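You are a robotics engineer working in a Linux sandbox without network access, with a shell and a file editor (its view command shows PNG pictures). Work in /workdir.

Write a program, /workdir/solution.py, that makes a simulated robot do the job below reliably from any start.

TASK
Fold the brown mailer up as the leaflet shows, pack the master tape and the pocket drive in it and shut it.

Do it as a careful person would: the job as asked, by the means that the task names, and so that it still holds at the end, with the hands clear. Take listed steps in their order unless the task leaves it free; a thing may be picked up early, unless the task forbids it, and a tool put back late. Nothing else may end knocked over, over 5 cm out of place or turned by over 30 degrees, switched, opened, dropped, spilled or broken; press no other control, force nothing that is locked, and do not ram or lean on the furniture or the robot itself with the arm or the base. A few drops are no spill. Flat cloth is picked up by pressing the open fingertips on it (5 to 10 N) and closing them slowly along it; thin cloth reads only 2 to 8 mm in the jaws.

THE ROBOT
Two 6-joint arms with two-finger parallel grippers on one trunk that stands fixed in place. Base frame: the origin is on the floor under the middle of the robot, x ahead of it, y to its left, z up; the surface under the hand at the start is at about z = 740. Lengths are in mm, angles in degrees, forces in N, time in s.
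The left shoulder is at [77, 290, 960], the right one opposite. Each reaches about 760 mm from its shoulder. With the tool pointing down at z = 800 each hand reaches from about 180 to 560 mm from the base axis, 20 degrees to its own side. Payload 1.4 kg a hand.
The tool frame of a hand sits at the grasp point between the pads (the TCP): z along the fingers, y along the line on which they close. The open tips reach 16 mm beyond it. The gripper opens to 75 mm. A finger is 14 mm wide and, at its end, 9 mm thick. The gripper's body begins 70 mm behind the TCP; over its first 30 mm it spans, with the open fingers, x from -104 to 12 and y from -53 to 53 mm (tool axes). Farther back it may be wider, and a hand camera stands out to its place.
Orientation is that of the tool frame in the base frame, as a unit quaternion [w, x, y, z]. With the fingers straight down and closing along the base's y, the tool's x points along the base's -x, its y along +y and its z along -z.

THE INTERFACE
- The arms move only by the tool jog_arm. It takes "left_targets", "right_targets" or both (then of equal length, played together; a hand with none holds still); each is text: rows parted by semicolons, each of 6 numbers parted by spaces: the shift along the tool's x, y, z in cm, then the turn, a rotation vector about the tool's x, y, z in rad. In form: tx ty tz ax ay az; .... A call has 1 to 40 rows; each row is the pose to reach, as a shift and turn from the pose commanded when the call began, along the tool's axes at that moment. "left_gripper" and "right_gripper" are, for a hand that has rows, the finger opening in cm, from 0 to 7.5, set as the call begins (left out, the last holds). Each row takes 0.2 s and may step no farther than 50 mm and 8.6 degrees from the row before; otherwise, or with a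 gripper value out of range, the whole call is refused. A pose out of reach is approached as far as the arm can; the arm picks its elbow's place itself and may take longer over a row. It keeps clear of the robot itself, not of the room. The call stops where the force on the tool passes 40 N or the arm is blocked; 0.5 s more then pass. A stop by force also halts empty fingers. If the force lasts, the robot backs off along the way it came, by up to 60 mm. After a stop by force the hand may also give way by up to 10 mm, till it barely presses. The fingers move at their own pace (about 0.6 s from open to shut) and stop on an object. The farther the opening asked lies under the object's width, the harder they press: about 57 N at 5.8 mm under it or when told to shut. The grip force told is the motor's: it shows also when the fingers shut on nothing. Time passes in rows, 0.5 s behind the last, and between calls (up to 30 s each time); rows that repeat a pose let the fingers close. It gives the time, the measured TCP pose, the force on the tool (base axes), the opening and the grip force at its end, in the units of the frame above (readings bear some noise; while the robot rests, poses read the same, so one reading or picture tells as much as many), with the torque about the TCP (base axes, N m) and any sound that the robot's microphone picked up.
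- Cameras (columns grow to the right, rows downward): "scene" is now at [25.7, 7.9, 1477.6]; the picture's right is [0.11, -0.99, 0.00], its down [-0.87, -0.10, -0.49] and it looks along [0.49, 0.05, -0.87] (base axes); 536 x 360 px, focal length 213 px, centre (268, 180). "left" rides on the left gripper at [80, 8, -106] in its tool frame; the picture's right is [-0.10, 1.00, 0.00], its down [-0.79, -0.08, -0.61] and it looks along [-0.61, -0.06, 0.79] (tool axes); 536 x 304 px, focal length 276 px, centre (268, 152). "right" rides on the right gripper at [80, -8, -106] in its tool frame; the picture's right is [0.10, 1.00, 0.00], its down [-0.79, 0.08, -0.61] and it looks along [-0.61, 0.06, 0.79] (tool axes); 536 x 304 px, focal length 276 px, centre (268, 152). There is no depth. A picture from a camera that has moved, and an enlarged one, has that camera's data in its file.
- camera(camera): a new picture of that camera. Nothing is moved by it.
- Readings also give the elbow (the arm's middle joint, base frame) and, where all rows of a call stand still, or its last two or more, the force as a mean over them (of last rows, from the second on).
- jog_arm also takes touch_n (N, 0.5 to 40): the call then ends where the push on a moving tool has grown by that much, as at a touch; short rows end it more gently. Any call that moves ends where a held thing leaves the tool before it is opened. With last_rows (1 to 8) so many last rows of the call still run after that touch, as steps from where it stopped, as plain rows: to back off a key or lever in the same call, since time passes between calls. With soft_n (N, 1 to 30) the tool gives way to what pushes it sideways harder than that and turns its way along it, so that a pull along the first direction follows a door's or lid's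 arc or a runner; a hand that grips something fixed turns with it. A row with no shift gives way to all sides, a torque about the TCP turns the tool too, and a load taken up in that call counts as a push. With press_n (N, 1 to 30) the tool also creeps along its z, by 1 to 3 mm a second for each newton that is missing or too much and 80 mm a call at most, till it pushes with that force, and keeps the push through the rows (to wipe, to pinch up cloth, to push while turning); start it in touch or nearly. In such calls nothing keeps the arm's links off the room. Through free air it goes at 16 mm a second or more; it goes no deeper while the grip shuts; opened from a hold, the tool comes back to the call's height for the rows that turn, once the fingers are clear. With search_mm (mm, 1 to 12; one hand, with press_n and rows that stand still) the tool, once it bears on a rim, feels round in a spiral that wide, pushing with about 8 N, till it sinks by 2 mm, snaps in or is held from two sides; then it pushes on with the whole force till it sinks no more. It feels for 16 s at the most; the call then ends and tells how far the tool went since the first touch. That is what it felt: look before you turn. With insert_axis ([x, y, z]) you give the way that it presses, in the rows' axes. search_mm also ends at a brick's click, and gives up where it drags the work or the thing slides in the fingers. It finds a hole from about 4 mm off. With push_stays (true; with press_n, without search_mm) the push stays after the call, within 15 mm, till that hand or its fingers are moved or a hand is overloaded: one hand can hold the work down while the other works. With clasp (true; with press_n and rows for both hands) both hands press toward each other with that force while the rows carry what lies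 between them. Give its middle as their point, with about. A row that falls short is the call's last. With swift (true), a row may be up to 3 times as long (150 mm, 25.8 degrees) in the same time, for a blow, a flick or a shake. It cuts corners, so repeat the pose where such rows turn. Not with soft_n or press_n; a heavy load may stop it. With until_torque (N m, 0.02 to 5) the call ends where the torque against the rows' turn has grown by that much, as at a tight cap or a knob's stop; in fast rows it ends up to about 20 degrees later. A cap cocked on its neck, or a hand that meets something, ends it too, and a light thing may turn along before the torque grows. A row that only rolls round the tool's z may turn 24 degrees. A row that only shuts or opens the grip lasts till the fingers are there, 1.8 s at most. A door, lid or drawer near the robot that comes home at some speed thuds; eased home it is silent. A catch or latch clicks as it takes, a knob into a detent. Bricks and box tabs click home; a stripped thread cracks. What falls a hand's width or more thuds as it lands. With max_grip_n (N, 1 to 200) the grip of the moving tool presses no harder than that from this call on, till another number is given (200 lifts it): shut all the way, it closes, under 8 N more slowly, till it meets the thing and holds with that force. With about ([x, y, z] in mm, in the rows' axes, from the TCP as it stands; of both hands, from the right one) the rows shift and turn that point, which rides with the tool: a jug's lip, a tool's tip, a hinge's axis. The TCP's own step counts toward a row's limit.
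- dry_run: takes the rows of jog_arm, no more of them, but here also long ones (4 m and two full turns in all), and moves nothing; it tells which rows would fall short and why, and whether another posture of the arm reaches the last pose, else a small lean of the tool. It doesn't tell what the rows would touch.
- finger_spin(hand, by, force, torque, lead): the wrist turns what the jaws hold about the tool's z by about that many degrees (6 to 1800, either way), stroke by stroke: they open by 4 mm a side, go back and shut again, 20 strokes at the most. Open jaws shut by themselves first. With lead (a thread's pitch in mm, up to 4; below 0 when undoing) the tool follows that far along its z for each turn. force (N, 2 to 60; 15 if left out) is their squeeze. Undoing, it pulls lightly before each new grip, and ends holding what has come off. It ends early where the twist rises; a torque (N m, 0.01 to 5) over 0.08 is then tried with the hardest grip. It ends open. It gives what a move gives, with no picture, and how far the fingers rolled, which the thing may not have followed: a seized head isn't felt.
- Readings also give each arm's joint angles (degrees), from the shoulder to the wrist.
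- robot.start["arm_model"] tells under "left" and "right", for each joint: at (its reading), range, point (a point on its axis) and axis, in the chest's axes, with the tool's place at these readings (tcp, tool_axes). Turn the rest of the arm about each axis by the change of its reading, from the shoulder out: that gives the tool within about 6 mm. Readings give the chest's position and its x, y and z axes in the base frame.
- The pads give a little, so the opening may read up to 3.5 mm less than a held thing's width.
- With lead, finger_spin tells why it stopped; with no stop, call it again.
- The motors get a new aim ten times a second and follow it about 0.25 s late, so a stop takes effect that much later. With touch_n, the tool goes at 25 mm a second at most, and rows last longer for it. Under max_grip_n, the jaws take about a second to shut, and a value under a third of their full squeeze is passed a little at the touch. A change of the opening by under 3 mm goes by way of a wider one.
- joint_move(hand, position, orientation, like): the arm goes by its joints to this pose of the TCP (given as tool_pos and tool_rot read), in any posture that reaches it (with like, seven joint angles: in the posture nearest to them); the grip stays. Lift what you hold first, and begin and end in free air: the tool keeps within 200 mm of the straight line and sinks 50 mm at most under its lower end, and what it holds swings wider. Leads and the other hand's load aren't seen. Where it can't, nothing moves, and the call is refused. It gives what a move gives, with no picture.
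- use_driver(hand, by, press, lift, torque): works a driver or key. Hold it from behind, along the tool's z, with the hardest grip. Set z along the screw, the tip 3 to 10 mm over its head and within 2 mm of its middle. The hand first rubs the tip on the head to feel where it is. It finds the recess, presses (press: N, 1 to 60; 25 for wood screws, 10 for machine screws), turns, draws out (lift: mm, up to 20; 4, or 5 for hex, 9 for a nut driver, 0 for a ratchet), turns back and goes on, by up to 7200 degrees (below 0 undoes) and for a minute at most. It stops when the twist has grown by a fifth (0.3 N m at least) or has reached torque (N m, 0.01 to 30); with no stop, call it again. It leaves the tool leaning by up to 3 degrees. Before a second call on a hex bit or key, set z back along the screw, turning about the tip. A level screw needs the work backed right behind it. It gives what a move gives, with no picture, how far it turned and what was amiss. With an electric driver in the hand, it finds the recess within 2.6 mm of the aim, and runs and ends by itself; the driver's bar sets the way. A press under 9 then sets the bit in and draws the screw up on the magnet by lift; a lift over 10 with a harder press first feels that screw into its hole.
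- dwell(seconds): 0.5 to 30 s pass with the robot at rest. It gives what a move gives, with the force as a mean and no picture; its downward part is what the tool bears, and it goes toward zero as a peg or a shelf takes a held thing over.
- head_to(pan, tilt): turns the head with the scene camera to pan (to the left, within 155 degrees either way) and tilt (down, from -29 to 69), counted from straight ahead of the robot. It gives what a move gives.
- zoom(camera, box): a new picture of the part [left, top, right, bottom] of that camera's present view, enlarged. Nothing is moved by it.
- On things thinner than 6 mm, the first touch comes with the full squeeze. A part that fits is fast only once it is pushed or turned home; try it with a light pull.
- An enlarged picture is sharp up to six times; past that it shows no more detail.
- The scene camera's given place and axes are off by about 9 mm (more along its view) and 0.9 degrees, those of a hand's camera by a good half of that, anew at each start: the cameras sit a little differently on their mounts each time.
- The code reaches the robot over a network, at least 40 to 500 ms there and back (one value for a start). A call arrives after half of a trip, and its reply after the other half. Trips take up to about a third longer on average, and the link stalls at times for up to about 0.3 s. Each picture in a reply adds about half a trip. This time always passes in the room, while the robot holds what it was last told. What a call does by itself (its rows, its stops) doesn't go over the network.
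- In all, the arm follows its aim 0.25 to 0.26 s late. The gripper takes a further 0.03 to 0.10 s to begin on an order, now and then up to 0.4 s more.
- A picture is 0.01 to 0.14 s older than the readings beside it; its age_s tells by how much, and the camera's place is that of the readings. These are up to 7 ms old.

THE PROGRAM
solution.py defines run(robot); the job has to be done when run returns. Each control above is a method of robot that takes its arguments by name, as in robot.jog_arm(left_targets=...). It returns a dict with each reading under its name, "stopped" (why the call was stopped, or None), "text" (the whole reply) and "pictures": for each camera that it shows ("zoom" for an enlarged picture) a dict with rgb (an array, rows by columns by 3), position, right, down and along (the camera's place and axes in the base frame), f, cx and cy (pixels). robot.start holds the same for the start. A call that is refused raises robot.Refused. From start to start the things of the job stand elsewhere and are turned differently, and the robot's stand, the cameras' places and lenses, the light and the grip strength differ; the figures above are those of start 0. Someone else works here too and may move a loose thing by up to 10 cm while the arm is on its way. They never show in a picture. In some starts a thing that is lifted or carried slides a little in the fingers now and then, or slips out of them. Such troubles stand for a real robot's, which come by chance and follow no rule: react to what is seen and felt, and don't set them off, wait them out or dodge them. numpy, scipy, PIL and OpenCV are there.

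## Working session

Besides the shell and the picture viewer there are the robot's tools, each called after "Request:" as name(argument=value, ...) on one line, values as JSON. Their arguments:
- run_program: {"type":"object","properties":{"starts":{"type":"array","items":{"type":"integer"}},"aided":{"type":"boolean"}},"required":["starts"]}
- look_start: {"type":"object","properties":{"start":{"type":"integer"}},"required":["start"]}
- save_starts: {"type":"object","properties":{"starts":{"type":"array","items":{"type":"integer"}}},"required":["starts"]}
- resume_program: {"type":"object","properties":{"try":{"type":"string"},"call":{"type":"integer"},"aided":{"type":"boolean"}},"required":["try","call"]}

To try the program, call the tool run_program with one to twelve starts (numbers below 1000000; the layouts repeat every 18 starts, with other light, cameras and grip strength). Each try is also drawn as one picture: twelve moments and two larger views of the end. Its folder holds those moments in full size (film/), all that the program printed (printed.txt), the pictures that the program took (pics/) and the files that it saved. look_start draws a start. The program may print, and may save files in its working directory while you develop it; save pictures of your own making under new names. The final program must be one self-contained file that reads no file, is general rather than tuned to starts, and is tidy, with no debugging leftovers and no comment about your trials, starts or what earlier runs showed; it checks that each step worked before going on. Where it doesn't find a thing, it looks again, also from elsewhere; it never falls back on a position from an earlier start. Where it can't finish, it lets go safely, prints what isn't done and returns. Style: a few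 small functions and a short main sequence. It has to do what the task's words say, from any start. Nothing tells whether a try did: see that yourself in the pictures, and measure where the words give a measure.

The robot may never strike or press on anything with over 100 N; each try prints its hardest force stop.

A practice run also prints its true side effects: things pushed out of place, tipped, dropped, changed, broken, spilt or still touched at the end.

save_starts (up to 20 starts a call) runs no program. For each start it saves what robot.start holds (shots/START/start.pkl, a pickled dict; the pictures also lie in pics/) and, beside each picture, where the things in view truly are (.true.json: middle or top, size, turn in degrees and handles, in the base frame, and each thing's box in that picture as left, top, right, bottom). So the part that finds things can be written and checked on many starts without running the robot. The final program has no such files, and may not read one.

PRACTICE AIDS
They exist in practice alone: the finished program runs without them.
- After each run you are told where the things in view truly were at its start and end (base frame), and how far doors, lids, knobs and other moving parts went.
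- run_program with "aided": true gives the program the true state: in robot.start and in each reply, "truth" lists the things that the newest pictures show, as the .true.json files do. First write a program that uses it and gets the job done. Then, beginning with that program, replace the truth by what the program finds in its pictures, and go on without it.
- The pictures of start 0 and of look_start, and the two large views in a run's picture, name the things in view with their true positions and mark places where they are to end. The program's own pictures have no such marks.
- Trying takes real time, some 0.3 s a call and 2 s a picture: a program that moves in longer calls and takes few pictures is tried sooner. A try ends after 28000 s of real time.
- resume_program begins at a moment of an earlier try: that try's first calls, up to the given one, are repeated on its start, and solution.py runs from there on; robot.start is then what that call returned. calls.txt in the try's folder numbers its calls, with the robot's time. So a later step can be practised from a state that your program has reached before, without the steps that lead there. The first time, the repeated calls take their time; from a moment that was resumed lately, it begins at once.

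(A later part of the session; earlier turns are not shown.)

```bash
cd /workdir; cat src/o_items.py src/o_place.py src/p_fold.py
```

```text
ITEMS = {'master tape': vec(80, 58, 17), 'pocket drive': vec(88, 46, 16)}


def from_shoulder(job, points):
    return np.asarray(points)[..., :2] - job.hands.arm[1].points[0, :2]


def reaching(job, point):
    """How the right hand stands to press on a point: it leans toward its shoulder when far, and away when near."""
    x, y = from_shoulder(job, point)
    near = np.interp(np.hypot(x, y), [150, 290, 400, 650], [-25, 0, 0, 48])
    return turn(vec(y, -x, 0) / np.hypot(x, y), near) @ turn(Z, -90) @ hand(1, -15, 0, 90)


def slide_item(job, name, goal):
    """Presses shut fingers on an item and slides it over the table."""
    start = job.items[name](ITEMS[name] * Z)
    path = np.linspace(start, (*goal, job.box.p[2] + ITEMS[name][2]), 12)
    R, heading = reaching(job, start), (path[-1] - start) / np.linalg.norm(path[-1] - start)
    job.hands.move({1: [at(start + 70 * Z - 30 * R[:, 2], R), at(start + 16 * Z, R)]}, speed=220, grip=0)
    job.hands.move({1: [at(start, R), at(start, R, -7 * Z), at(start, R, -7 * Z)]}, speed=50)
    job.hands.move({1: [at(point, reaching(job, point), 7 * (SLIDING * heading - Z)) for point in path]}, speed=110)
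    report(job, 'slid ' + name, '', 1)
    lift_off(job, 1)


def grasp_stance(job, item):
    """How the right hand can stand to grip an item across its width, or None."""
    arm = job.hands.arm[1]
    for out in (0, 12, -12, 24):
        for grasp in (item, item @ Frame(R=turn(Z, 180))):
            q, miss = arm.solve(grasp @ Frame(60 * Z, hand(1, out, 0, 90)), arm.q)
            if miss < 1 and np.minimum(q - arm.limits[0], arm.limits[1] - q).min() > .1:
                return grasp, out
    return None


def pack_item(job, name, level):
    """Grips an item across its width and lays it in the middle of the mailer at this height."""
    width, depth = ITEMS[name][1], 7
    grasp, out = grasp_stance(job, job.items[name])
    R = hand(1, out, 0, 90)
    job.hands.move({1: [at(120 * Z, R), at(90 * Z, R)]}, grasp, speed=220, grip=75)
    grasp, out = grasp_stance(job, see_item(job, name, job.hand_picture(1)))
    job.hands.move({1: [at(30 * Z, R), at(depth * Z, R)]}, grasp, speed=80)
    job.hands.move({1: [at(depth * Z, R)] * 4}, grasp, grip=0)
    report(job, 'gripped', '', 1)
    if abs(job.hands.arm[1].opening - width) > 5:
        raise Failed('the fingers missed the ' + name)
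    job.hands.move({1: [at(100 * Z, R)]}, grasp, speed=120)
    R, place = turn(X, 7) @ R, vec(0, 4, level + depth + 5)
    job.go(1, at((130, -45, 115), R), at((0, -20, 110), R), at((0, -4, 80), R), speed=150)
    hshot(job, 1)
    job.go(1, at(place, R), speed=60)
    report(job, 'lowered', 'l fw', 1)
    job.go(1, *[at(place, R)] * 2, grip=width + 6)
    hshot(job, 1)
    job.go(1, at(place + (0, -8, 60), R), at((0, -25, 120), R), speed=100)
    report(job, 'packed', 'l fw', 1)


MIDDLE = vec(0, 45, 0)  # the flat blank lies within 230 mm of this point
SLIDING = .42  # friction of card on the table


def placed(job, point, where, yaw):
    """The mailer's frame with this point of it at this place."""
    R = turn(Z, yaw)
    return Frame(vec(*where, job.box.p[2]) - R @ (point * vec(1, 1, 0)), R)


def slide(job, sides, goal, force, extra=1.):
    """Takes the mailer to the goal with hands that press on it or grip it."""
    grasps, start, twist = {side: job.now(side) for side in sides}, job.box, wrap(goal.yaw - job.box.yaw)
    pivot = np.mean([grasp.p for grasp in grasps.values()], axis=0)
    poses = [placed(job, pivot, (start(pivot) + share * (goal(pivot) - start(pivot)))[:2], start.yaw + share * twist)
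             for share in np.linspace(0, extra, 9)]
    ways = {}
    for side, grasp in grasps.items():
        path = [pose @ grasp for pose in poses]
        heading = np.gradient([step.p for step in path], axis=0)
        heading /= np.linalg.norm(heading, axis=1)[:, None] + .3
        ways[side] = [(path[0], -force * Z)] + [(step, force * (SLIDING * h - Z)) for step, h in zip(path, heading)]
    job.hands.move(ways, speed=90)
    job.box = goal


def drag_spots(job, halfway):
    """For each hand, a spot well inside the flat blank and far out on its own side."""
    inside = cv2.erode(np.uint8(LABELS >= 0), np.ones((57, 57)))[::20, ::20]
    spots = np.insert(np.argwhere(inside)[:, ::-1] * 10. - GRID, 2, 0, axis=1)
    ahead, left, _ = (halfway(spots) - (370, halfway(MIDDLE)[1], 0)).T
    return {side: spots[np.argmin(np.abs(left + side * 125) + np.maximum(np.abs(ahead) - 15, 0) * .8)] for side in NAME}


def drag(job, goal):
    """Presses the fingertips of both hands on the flat blank, and slides and turns it."""
    halfway = job.box.toward(goal, .5)
    spots = drag_spots(job, halfway)
    R = {side: turn(Z, -90 - halfway.yaw) @ hand(side, out=28, roll=65) for side in NAME}
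    job.both({side: [at(spots[side] + 75 * Z, R[side]), at(spots[side] + 18 * Z, R[side])] for side in NAME}, speed=220, grip=0)
    job.both({side: [at(spots[side] + 2 * Z, R[side])] for side in NAME}, speed=50)
    slide(job, NAME, goal, 6, 1.1)
    report(job, 'dragged', '', 1, -1)
    lift_off(job, *NAME)
    make_way(job, *NAME)
    look(job, reach=48)


def place_blank(job, where, yaw):
    for _ in range(8):
        twist = wrap(yaw - job.box.yaw)
        if abs(twist) < 6 and np.linalg.norm(job.box(MIDDLE)[:2] - where) < 12:
            return
        drag(job, placed(job, MIDDLE, where, job.box.yaw + np.clip(twist, -48, 48)))


def place_tray(job, where, yaw=-90):
    """Moves the mailer by its front wall."""
    for _ in range(3):
        if abs(wrap(job.box.yaw - yaw)) < 5 and np.linalg.norm(job.box.p[:2] - where) < 12:
            return
        grip_front(job, -1, 28, 10, 0)
        slide(job, [-1], placed(job, np.zeros(3), where, yaw), 0)
        report(job, 'carried', '', -1)
        lift_off(job, -1)
        make_way(job, -1)
        look(job)


def hold(job, side, point, R, push=(0, 0, -18), grip=0):
    """Presses fingertips on the card."""
    point = vec(*point, 5)
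    job.go(side, at(point + 85 * Z, R), at(point + 14 * Z, R), speed=220, grip=grip)
    job.go(side, at(point - 4 * Z, R), speed=60)
    job.go(side, at(job.now(side).p, R, push))


def grip_front(job, side, x=48, out=30, force=16):
    """Grips the front wall from above and presses the mailer on the table by it."""
    wall = panel_frames(job.angle)['front wall']
    R, up = turn(X, 90 - job.angle['front wall']) @ hand(side, out=out, roll=90), wall.R @ -Y
    point = wall((side * x, -85, 0))
    job.go(side, at(point + 90 * up, R), at(point + 45 * up, R), speed=220, grip=36)
    job.go(side, at(point, R), speed=80)
    job.gripping.add(side)
    job.go(side, *[at(point, R)] * 3, grip=0)
    job.go(side, at(job.now(side).p, R, -force * (up + side * X / 8)))


def lift_off(job, *sides, height=110):
    for side in job.gripping & set(sides):
        job.go(side, at(job.now(side).p, job.now(side).R))
        job.go(side, *[at(job.now(side).p, job.now(side).R)] * 2, grip=30)
        job.gripping.remove(side)
    now = {side: job.now(side) for side in sides}
    job.both({side: [at(pose.p, pose.R), at(pose(-max(0, height - pose.p[2]) * Z), pose.R)] for side, pose in now.items()}, speed=200)


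def attempt(job, step, unsure, done, tries=6):
    """Repeats a step till the picture shows that it has worked."""
    for _ in range(tries):
        if done():
            return
        try:
            step(job)
        except Failed as trouble:
            report(job, 'FAILED %s' % trouble, '', 1, -1)
        lift_off(job, *NAME)
        make_way(job, *NAME)
        report(job, 'away')
        look(job, unsure)
    if not done():
        raise Failed('the %s did not fold' % ' and the '.join(unsure))


class Flap:
    """A wall of the mailer, and the point of an edge by which a hand raises it."""

    def __init__(self, name, side, pivot, edge, moment):
        self.name, self.side = name, side
        self.pivot = vec(*pivot, 1.5)
        self.radius = np.linalg.norm(vec(*edge, 1.5) - self.pivot)
        self.out = (vec(*edge, 1.5) - self.pivot) / self.radius
        self.force = moment / self.radius

    def along(self, angle):
        return self.out * cos(angle) + Z * sin(angle)

    def normal(self, angle):
        return Z * cos(angle) - self.out * sin(angle)

    def edge(self, angle):
        return self.pivot + self.radius * self.along(angle)

    def behind(self, angle, overlap):
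        """Where the fingertips are when they lie against the flap, so far below its edge."""
        point = self.edge(angle) - overlap * self.along(max(angle, 90)) + 8 * self.out
        return np.maximum(point, (-np.inf, -np.inf, 3))


def break_crease(job, flap, R, top, squeeze, slant=(0, 0, 0)):
    """Slides the shut fingers over the table against the edge of a flat wall and lifts it by friction."""
    side, out = flap.side, flap.out
    beside = flap.edge(0) + 12 * out + 3 * Z
    job.go(side, at(beside + 70 * Z, R), at(beside + 10 * Z, R), speed=220, grip=0)
    job.go(side, at(beside - 6 * Z, R), at(beside - 6 * Z, R, -3.5 * Z), speed=40)
    start = job.now(side).p - 4 * out
    job.go(side, *[at(start, R, -share * min(squeeze[1][0], 7.5) * (out + slant) - 3.5 * Z) for share in np.linspace(.3, 1, 8)])
    offset = job.now(side).p - flap.edge(0)
    report(job, 'touch', ini(flap.name), side, -side)
    if abs(offset @ out - 7) > 9:
        raise Failed('the fingers missed the edge of the ' + flap.name)
    way = [at(flap.edge(a) + offset, R, flap.force * min(1, a / 8) * flap.normal(a) - np.interp(a, *squeeze) * (flap.along(a) + slant))
           for a in (0, 3, *np.arange(top, 6, -10)[::-1])]
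    job.go(side, *way, speed=flap.radius * .8)
    report(job, 'lift', ini(flap.name), side, -side)
    job.go(side, at(job.now(side).p + 8 * out, R), at(flap.edge(top / 2) + 25 * out + 12 * Z, R), speed=150)


def push_over(job, flap, R, top, overlap, seconds, last=1):
    """Gets behind a wall that has begun to rise, pushes it on to the top angle and holds it there."""
    side, start = flap.side, job.angle[flap.name]
    first = flap.behind(start, overlap) + 14 * flap.out
    job.go(side, at(first + 10 * flap.out + (overlap + 20) * Z, R), at(first, R), speed=220, grip=0)
    way = [at(flap.behind(a, overlap), R, flap.force * np.interp(a, [start, start + 12], [0, 1])
              * (np.interp(a, [start, start * 1.5 + 25], [0, 1]) * flap.normal(a) - np.interp(a, [35, 50, 80], [.8, .6, 0]) * flap.along(a)))
           for a in np.linspace(start, top, 14)]
    job.go(side, *way, at(flap.behind(top, overlap), R, last * flap.force * flap.normal(top)), speed=flap.radius)
    job.hands.note(job.robot.dwell(seconds=seconds))
    report(job, 'over', ini(flap.name) + ' l llw', side, -side)
    job.go(side, *[at(flap.behind(a, overlap), R) for a in np.linspace(top - 10, 65, 6)], at(flap.behind(62, -25), R), speed=200)
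    report(job, 'rest', ini(flap.name) + ' l llw', side, -side)


def raise_front(job):
    flap = Flap('front wall', 1, (26, -51.5), (26, -112.3), 265)
    if job.angle[flap.name] < 8:
        hold(job, -1, (0, 22), hand(-1, near=-33, roll=90), (0, -4, -18))
        break_crease(job, flap, hand(1, roll=-90), 50, ([15, 50], [8, 7.5]))
    else:
        hold(job, -1, (-10, 62), hand(-1, near=-33, roll=90), (0, -3, -15))
        push_over(job, flap, hand(1, near=15, roll=-90), 142, 13, 6, 1.6)


def raise_back(job):
    """The half-raised lid outweighs the floor and tips it, so its angle is measured with the floor held down."""
    flap = Flap('back wall', -1, (-92, 51.5), (-92, 199), 265)
    if job.angle[flap.name] < 35:
        hold(job, 1, (-20, 5), hand(1, out=30, roll=60), (0, 3, -18))
        look(job, {flap.name: (0, 40)})
        if job.angle[flap.name] < 6:
            break_crease(job, flap, hand(-1, roll=71), 55, ([15, 50], [8, 5]), -.3 * X)
            make_way(job, -1)
            look(job, {flap.name: (0, 40)})
        lift_off(job, 1)
    if job.angle[flap.name] >= 6:
        hold(job, 1, (140, 0), hand(1, out=25, roll=0), (0, 0, -18))
        push_over(job, flap, hand(-1, out=36, roll=85), 146, 18, 8, 1.3)


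EAR_STANCES = {'back': ([0, 60, 100], [(42, -10, -25), (45, 10, -30), (45, 28, -30)]),
               'front': ([0, 60, 130], [(40, 18, 100), (45, 15, 90), (45, 8, 80)])}


def fold_ear(job, side, end):
    """Pushes an ear round low down, so that its wall stays upright."""
    name, toward = '%s %s ear' % (NAME[side], end), 1 if end == 'back' else -1

    def behind(angle, gap=10, radius=36, force=0):
        frame = panel_frames({**job.angle, name: angle})[name]
        knots, stances = EAR_STANCES[end]
        R = hand(side, *(np.interp(angle, knots, column) for column in zip(*stances)))
        return at(frame((side * (80 + radius), toward * 65, -gap)), R, force * frame.R @ Z)
    start = job.angle[name]
    first = behind(start, 22, 85)[0]
    job.go(side, at(first.p + 70 * Z, first.R), at(first.p, first.R), behind(start, 22), speed=200, grip=0)
    job.go(side, *[behind(a, force=np.interp(a - start, [0, 15], [0, 3])) for a in np.linspace(start, 146, 14)], speed=45)
    job.hands.note(job.robot.dwell(seconds=3))
    report(job, 'ear', ini(name) + ' fw bw', side, -side)
    last = behind(146)[0]
    job.go(side, behind(125), behind(110), at(behind(110)[0].p + (side * 45, 0, 70), last.R), speed=150)
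    report(job, 'rest', ini(name) + ' fw bw', side, -side)


def fold_ears(job, side):
    grip_front(job, -side)
    report(job, 'grip', 'fw', -side)
    for end in ('back', 'front'):
        if job.angle['%s %s ear' % (NAME[side], end)] < 68:
            fold_ear(job, side, end)


def by_inner_finger(side, point, R, opening, push=(0, 0, 0)):
    """The waypoint that puts the middle of the inner finger's tip on a point."""
    return at(point + R @ (0, -side * (opening / 2 + 4), 4), R, push)


def side_parts(side):
    return [NAME[side] + part for part in (' outer wall', ' wall top', ' inner wall')]


def strip_frame(side, outer, bend):
    return panel_frames(dict(zip(side_parts(side), (outer, bend / 2, bend / 2))))[side_parts(side)[2]]


def roll_over(job, side):
    """Pushes a half-raised side flap up, over the ears and down with one finger, while the other comes to lie outside."""
    out, opening, overlap = side * X, 62, 20
    names = ' '.join(map(ini, side_parts(side)))

    def behind(outer, bend, across=0., along=0., gap=5):
        frame, slope = strip_frame(side, outer, bend), outer + bend
        lean, near = np.interp(slope, [60, 130, 180, 240], [0, 15, 15, 0]), np.interp(slope, [40, 100], [0, 30])
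        u = turn(-side * Y, max(slope, 90 - lean))
        point = frame((side * 209.5, np.interp(slope, [40, 120], [-20, 0]), -1.5)) - u @ (overlap * out + gap * Z)
        return by_inner_finger(side, np.maximum(point, (-np.inf, -np.inf, 8)), hand(side, lean, near), opening, frame.R @ (across * Z - along * out))
    outer, top, inner = (job.angle[name] for name in side_parts(side))
    bend, first = top + inner, behind(outer, top + inner, gap=20)[0]
    job.go(side, at(first.p + 10 * out + 60 * Z, first.R), at(first.p, first.R), speed=220, grip=opening)
    steps = [(o, bend + np.interp(o - outer, [0, 20], [0, 22]), np.interp(o - outer, [0, 15], [.5, 1.7]), np.interp(o + bend, [30, 70], [2, 0]))
             for o in np.linspace(outer, 90, 7)]
    steps += [(90, b, 3.3, np.interp(b, [90, 130], [0, -2])) for b in np.linspace(min(bend + 22, 130), 152, 9)[1:]]
    for i, step in enumerate(steps):
        job.go(side, behind(*step), speed=70)
        if i in (4, 6, 8, 10, 12, 14): hshot(job, -side)
        report(job, 'roll %d %d' % step[:2], names, side)


def squeeze_home(job, side):
    names = ' '.join(map(ini, side_parts(side)))
    R = hand(side, 0, 30)
    for gap in (48, 34, 22, 14, 0):
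        job.go(side, *[by_inner_finger(side, vec(side * min(58 + (62 - gap) / 4, 69), 0, 22), R, gap, -2 * Z)] * 2, grip=gap)
        hshot(job, side)
        report(job, 'shut%d clicks %d' % (gap, job.hands.clicks), names + ' fw bw', side)
    job.go(side, *[at(job.now(side).p, R)] * 4, grip=62)
    report(job, 'open', names + ' fw bw', side); hshot(job, side)


def fold_side(job, side):
    names = side_parts(side)
    if job.angle['front wall'] > 50: grip_front(job, -side, 42, 35)
    else: hold(job, -side, (-side * 45, -10), hand(-side, out=35, roll=90))

    def end_height():
        return panel_frames(job.angle)[names[2]]((side * 209.5, 0, 0))[2]
    if end_height() < 15:
        break_crease(job, Flap(names[0], side, (side * 83.3, -27), (side * 209.5, -27), 160), hand(side), 55, ([3, 15], [6, 3]))
        make_way(job, side)
        look(job, dict.fromkeys(names[:2], (0, 50)))
    if end_height() >= 15:
        roll_over(job, side)
        lift_off(job, -side)
        squeeze_home(job, side)
```

```bash
cd /workdir; cat src/x_dev.py; cat dev/m10.py; cat dev/mk.sh; cat dev/v8.py; cat dev/v7.py; ls dev loc runs shots
```

```text
# ---- development helpers (truth based)
import pickle
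np.set_printoptions(precision=1, suppress=True, linewidth=200)
TRUTH, MARGIN, MARKS, CALLS = {}, {}, {}, [0]
def SIM(r): return type(r).__name__ == 'Sim'
import builtins
def print(*a): builtins.print(*a, file=LOG or None, flush=True)
LOG = None
def say(*a): print(*a)
def ini(n): return ''.join(w[0] for w in n.split())
_note = Hands.note
def _dev_note(self, reply):
    CALLS[0] += 1
    for t in TRUTH.values(): t['old'] = 1
    for t in reply.get('truth') or []:
        TRUTH[t['name'].replace('brown mailer ', '')] = dict(t)
    self.last = reply if 'time_s' in reply else getattr(self, 'last', {})
    if reply.get('stopped'): print('STOPPED', reply['stopped'])
    for line in reply['text'].split('\n'):
        if not line.startswith(('time_s', 'left_', 'right_', 'chest', 'head pan', 'stops so', 'stopped', 'picture', 'left joints allow', 'right joints allow')) and line.strip() and not reply.get('pictures'): print('  TEXT#%d' % CALLS[0], line[:330])
    return _note(self, reply)
Hands.note = _dev_note
def _dev_check(self, arm, q, miss):
    m = np.degrees(np.minimum(q - arm.limits[0], arm.limits[1] - q))
    if miss > 1 or m.min() < 3: MARGIN[arm.name] = (round(miss), np.degrees(q).round().tolist())
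Hands.check = _dev_check
_loaded = Arm.loaded
def _dev_loaded(self, pose, push, q):
    out = _loaded(self, pose, push, q); t = np.degrees(self.forward(out[1])[1][:3].T @ push / 1000 / STIFFNESS)
    if np.abs(t).max() > 13.5: MARGIN['trail ' + self.name] = max(MARGIN.get('trail ' + self.name, 0), round(np.abs(t).max(), 1))
    return out
Arm.loaded = _dev_loaded
def tru(k):
    for n, t in TRUTH.items():
        if ini(n) == k and 'now' in t: return '%.0f%s' % (t['now'], '?' if 'old' in t else '')
    return '-'
def report(job, tag, names='', *sides):
    m = TRUTH.get('brown mailer'); r = job.robot
    s = '%-9s #%d t=%.0f ' % (tag, CALLS[0], job.hands.last.get('time_s', 0))
    if m: s += 'box %s %.0f/%s%s ' % (np.round(m['centre']).astype(int), m['yaw'], m['tilt'], '?' if 'old' in m else '')
    s += ' '.join('%s=%s' % (k, tru(k)) for k in names.split())
    for side in sides:
        a = job.hands.arm[side]; s += ' %s %s F %s op %.1f' % (a.name[0].upper(), job.now(side).p, job.box.R.T @ a.force(), a.opening)
    if MARGIN: s += ' LIMIT %s' % MARGIN; MARGIN.clear()
    if SIM(r):
        if getattr(r, 'guard', (99,))[0] < 25: s += ' GUARD %.0f %s' % r.guard
        r.guard = (99, '')
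        if r.hits: s += ' HITS ' + ', '.join('%s|%s %.0f' % (*k, v) for k, v in r.hits.items()); r.hits = {}
        if getattr(r, 'near', 0): s += ' NEAR ' + ' '.join('%s|%s' % k + ('' if k[0][2:] == 'f' else ':%.0f' % v) for k, v in sorted(r.near.items())); r.near = {}
        if getattr(r, 'showc', 0): s += ' C ' + ', '.join('%s|%s %.1f' % (*k, v) for k, v in r.contacts().items())
        if getattr(r, 'auto', 0): r.snap(tag)
    if not (SIM(r) and getattr(r, 'quiet', 0)): print(s)
def looked(job, picture=None):
    m = TRUTH.get('brown mailer')
    s = 'look      #%d fit %.2f box %s %.1f' % (CALLS[0], job.fit, job.box.p, job.box.yaw)
    if m and 'old' not in m: job.off = vec(*(job.box.p[:2] - m['centre'][:2]), job.box.p[2] - 740)
    if m: s += ' err %s %.1f tilt %s' % (job.box.p[:2] - m['centre'][:2], wrap(job.box.yaw - m['yaw']), m['tilt'])
    if not (SIM(job.robot) and getattr(job.robot, 'quiet', 0)): print(s, ' '.join('%s=%.0f(%s)' % (ini(n), a, tru(ini(n))) for n, a in job.angle.items() if abs(a) > 4))
    if picture is not None:
        frames = picture.seen(job.panels()); im = np.uint8(picture.rgb[..., ::-1] * (.8 + .2 * picture.free[..., None]))
        for u, v in Edges(picture, frames).pixels(frames): im[int(round(v)) % 360, int(round(u)) % 536] = (0, 255, 0)
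        cv2.imwrite('look%03d.png' % CALLS[0], im)
        pickle.dump((picture.rgb.astype(np.uint8), picture.free.astype(np.uint8), picture.camera.p, picture.camera.R, picture.f, picture.centre, job.box.p, job.box.R, job.angle, {k: dict(v) for k, v in TRUTH.items()}), open('look%03d.pkl' % CALLS[0], 'wb'))
_hinit = Hands.__init__
def _dev_init(self, robot):
    robot.start.setdefault('arm_model', MODEL)
    robot.start.setdefault('chest position', [0, 0, 960]); robot.start.setdefault('chest axes', np.eye(3))
    global LOG
    if not SIM(robot): LOG = open('log.txt', 'w')
    _hinit(self, robot); self.last = robot.start
Hands.__init__ = _dev_init
def shot(job, point=(0, 0, 30), rad=150):
    if not SIM(job.robot): job.scene_picture(job.box(vec(*point) + CUBE * (rad, rad, 0)))
def hshot(job, side):
    if not SIM(job.robot): keep(job, job.hand_picture(side), 'hand')
def _pack(v): return ('F', v.p.tolist(), v.R.tolist()) if isinstance(v, Frame) else ('A', v.tolist()) if isinstance(v, np.ndarray) else ('D', {k: _pack(x) for k, x in v.items()}) if isinstance(v, dict) else ('V', float(v) if isinstance(v, np.floating) else v)
def _unpack(v): return Frame(*v[1:]) if v[0] == 'F' else np.array(v[1]) if v[0] == 'A' else {k: _unpack(x) for k, x in v[1].items()} if v[0] == 'D' else v[1]
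def state(job):
    return _pack(dict(calls=CALLS[0], job={k: v for k, v in vars(job).items() if k not in ('robot', 'hands', 'scene', 'views', 'gripping', 'table')},
                      scene=job.scene and dict(camera=job.scene.camera, f=job.scene.f, centre=job.scene.centre),
                      arms={s: {k: getattr(a, k) for k in ('sent', 'aim', 'push', 'offset', 'shift', 'mount')} for s, a in job.hands.arm.items()}))
def mark(job, name):
    if SIM(job.robot): pickle.dump((job.robot.save(), state(job)), open(f'/workdir/loc/{name}.pkl', 'wb')); return
    MARKS[name] = state(job); pickle.dump(MARKS, open('marks.pkl', 'wb')); print('MARK', name, CALLS[0])
def resumed(robot, st):
    job = Job(robot); st = _unpack(st); vars(job).update(st['job']); CALLS[0] = st['calls']
    for s, d in st['arms'].items(): vars(job.hands.arm[s]).update(d)
    if st['scene']: job.scene = Picture.__new__(Picture); vars(job.scene).update(st['scene'])
    return job
def see_item(job, name, picture=None):
    if not SIM(job.robot) and picture is None:
        job.scene_picture()
        t = TRUTH[name]; picture = job.scene_picture(vec(*t['centre']) + CUBE * (110, 110, 0))
    t = TRUTH[name]; keep(job, picture, 'item')
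    off = vec(0, 0, 0) if SIM(job.robot) else job.off
    job.items[name] = Frame(vec(*t['centre']) - ITEMS[name] * Z / 2 + off, turn(Z, t['yaw'])); say('item', name, t['centre'], t['yaw'], t['tilt'], 'old' in t)
    return job.items[name]
def keep(job, picture, tag):
    if not SIM(job.robot): pickle.dump((picture.rgb.astype(np.uint8), picture.free.astype(np.uint8), picture.camera.p, picture.camera.R, picture.f, picture.centre, job.box.p, job.box.R, job.angle, {k: dict(v) for k, v in TRUTH.items()}), open('%s%03d.pkl' % (tag, CALLS[0]), 'wb'))
def start_up(robot):
    if STATE: return resumed(robot, STATE)
    if SIM(robot): return resume(robot, os.environ['M']) if 'M' in os.environ else fresh(robot)
    job = Job(robot)
    job.hands.note(robot.head_to(pan=0, tilt=62))
    make_way(job, 1, -1)
    look_for_blank(job)
    learn_errors(job)
    look(job); mark(job, 'cal'); keep(job, job.scene_picture(), 'scene')
    return job
def run(robot):
    job = start_up(robot); job.items = {}
    for name, goal in zip(ITEMS, ((340, -400), (470, -400))):
        for _ in range(3):
            if np.linalg.norm(see_item(job, name).p[:2] - goal) < 35: break
            slide_item(job, name, goal); make_way(job, 1)
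    look(job, reach=48)
    if job.angle['front wall'] < 5: place_blank(job, (390, 40), -47)
    attempt(job, raise_front, {'front wall': (0, 100)}, lambda: job.angle['front wall'] > 77); mark(job, 'front')
    attempt(job, raise_back, {'back wall': (0, 100)}, lambda: job.angle['back wall'] > 76); mark(job, 'back')
    place_tray(job, (365, 25)); mark(job, 'square')
    for side in NAME:
        ears = {'%s %s ear' % (NAME[side], end): (0, 110) for end in ('back', 'front')}
        attempt(job, lambda job: fold_ears(job, side), ears, lambda: min(job.angle[n] for n in ears) > 68, 2); mark(job, 'ears' + NAME[side])
    place_tray(job, (375, 25))
    for side in NAME:
        parts = dict.fromkeys(side_parts(side), (0, 110))
        try: attempt(job, lambda job: fold_side(job, side), parts, lambda: job.angle[side_parts(side)[0]] > 60, 3); mark(job, 'side' + NAME[side])
        except Failed as e: print(e)
    if job.hands.clicks > 1:
      for name, level in zip(ITEMS, (3, 20)):
        see_item(job, name); pack_item(job, name, level); make_way(job, 1); look(job)
        print(job.box.inverse()(see_item(job, name).p))
    mark(job, 'packed')
#!/bin/bash
# usage: dev/mk.sh main.py [RUN MARK]  (development build with truth helpers; STATE = the mark of that run)
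cd /workdir; (cat src/a_core.py src/b_model.py src/c_see.py dev/model.py src/m_job.py src/x_dev.py src/o_*.py src/p_*.py
if [ -n "$2" ]; then python3 -c "
import pickle,glob,sys
f=sorted(glob.glob('runs/$2*/marks.pkl'))[-1]; s=pickle.load(open(f,'rb'))['$3']; print('STATE =',repr(s)); print('resume',f,s[1]['calls'][1],file=sys.stderr)"; else echo "STATE = None"; fi
cat "$1") > solution.py
python3 dev/names.py
exec(open('/workdir/dev/vh.py').read())
import json
class R: pass
def shotjob(s):
    r=R(); r.start=pickle.load(open(f'/workdir/shots/{s}/start.pkl','rb')); Hands.__init__=_hinit; job=Job(r)
    P=Picture(r.start['pictures']['scene']); P.block([SHOULDER_PLATE,*job.hands.arm[1].parts(),*job.hands.arm[-1].parts()])
    T=json.load(open(f'/workdir/shots/{s}/pics/000_scene.true.json')); T={t['name']:t for t in (T if isinstance(T,list) else T['things'])}
    return P,job,T
if __name__=='__main__':
  for s in range(18):
    P,job,T=shotjob(s); b=find_blank(P,740); m=T['brown mailer']; print(s,b.p[:2]-m['centre'][:2],round(wrap(b.yaw-m['yaw'])),end=' | ')
exec(open('/workdir/dev/vh.py').read())
exec(os.environ.get('E',''))
rng=np.random.default_rng(0); E={}; ims=[]; B=[]; t0=time.time(); n=0
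for run in sys.argv[1:]:
  for d in sorted(glob.glob(f'/workdir/runs/{run}*')):
    prev={}
    for f in sorted(glob.glob(d+'/look*.pkl'))[::int(os.environ.get('STEP',1))]:
        P,job,T=load(f)
        if 'lid' not in T and 'front wall' not in T or T['brown mailer']['tilt']>1: continue
        true={k:T[k]['now'] if k in T else 0 for k in job.angle}; box=job.box
        unsure={k:(0,110) for k in true if abs(true[k]-prev.get(k,0))>10}; 
        job.angle={k:prev.get(k,0) if k in unsure else true[k]+rng.normal()*(4 if true[k]>8 else 0) for k in true}; prev=true
        job.box=shifted(box,rng.normal(size=3)*(6,6,2)); measure(job,P,unsure,24); n+=1
        B.append([*(job.box.p[:2]-box.p[:2]),wrap(job.box.yaw-box.yaw),job.fit]); bad=''
        for k in true:
            if k in T and 'old' not in T[k] and true[k]>5:
                E.setdefault(ini(k).replace('l','x',1) if k[:4]=='left' else ini(k).replace('r','x',1) if k[:5]=='right' else ini(k),[]).append(job.angle[k]-true[k])
                if abs(job.angle[k]-true[k])>5: bad+=' %s=%.0f(%.0f)'%(ini(k),job.angle[k],true[k])
        if bad or job.fit<.5: print(f[14:],'fit %.2f'%job.fit,bad); ims.append(overlay(P,job))
for k,v in E.items(): print(k,len(v),'median %.1f'%np.median(v),'rms %.1f'%np.sqrt(np.mean(np.square(v))),'max %.0f'%np.abs(v).max())
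B=np.array(B); print('box mean',B.mean(0).round(2).tolist(),'sd',B.std(0).round(2).tolist(),'min fit %.2f'%B[:,3].min(),'%.1f s each'%((time.time()-t0)/n))
if ims: sheet(ims[:6],3)
dev:
build.sh
e1.py
e10.py
e2.py
e3.py
e4.py
e5.py
e6.py
e7.py
e8.py
e9.py
kin.py
log.sh
m1.py
m10.py
m11.py
m12.py
m2.py
m3.py
m4.py
m5.py
m6.py
m7.py
m8.py
m9.py
mk.sh
model.py
mot.py
names.py
pk.py
sheet.py
src_v1
t1.py
t2.py
t3.py
t4.py
t5.py
t6.py
top.py
true_poses.json
v.py
v1.py
v2.py
v3.py
v4.py
v5.py
v6.py
v7.py
v8.py
vh.py

loc:
back.pkl
back1.pkl
c1.py
c2.py
clear.py
earsleft.pkl
earsright.pkl
front.pkl
g1.py
g2.py
guard.py
h.py
held.pkl
one.pkl
packed.pkl
sim.py
square.pkl
t0.py
t1.py
t2.py
tmp.pkl
tray.pkl
two.pkl

runs:
002_start7
003_start7
004_start7
005_start7
006_start7
007_start7
008_start7
009_start7
010_start7
011_start7
012_start7
013_start7
014_start0
014_start1
014_start2
014_start3
014_start4
014_start5
015_start7
016_start7
017_start7
018_start7
019_start12
020_start12
021_start11
021_start12
021_start17
022_start12
022_start17
022_start3
023_start12
024_start12
025_start12
026_start12
027_start12
028_start12
029_start12
030_start12
031_start12
032_start12
033_start12
034_start12
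034_start30
034_start48
035_start12
036_start12
037_start12
038_start12
039_start10
039_start12
039_start9
040_start10
040_start12
040_start9

shots:
0
1
10
11
12
13
14
15
16
17
2
3
4
5
6
7
8
9
```

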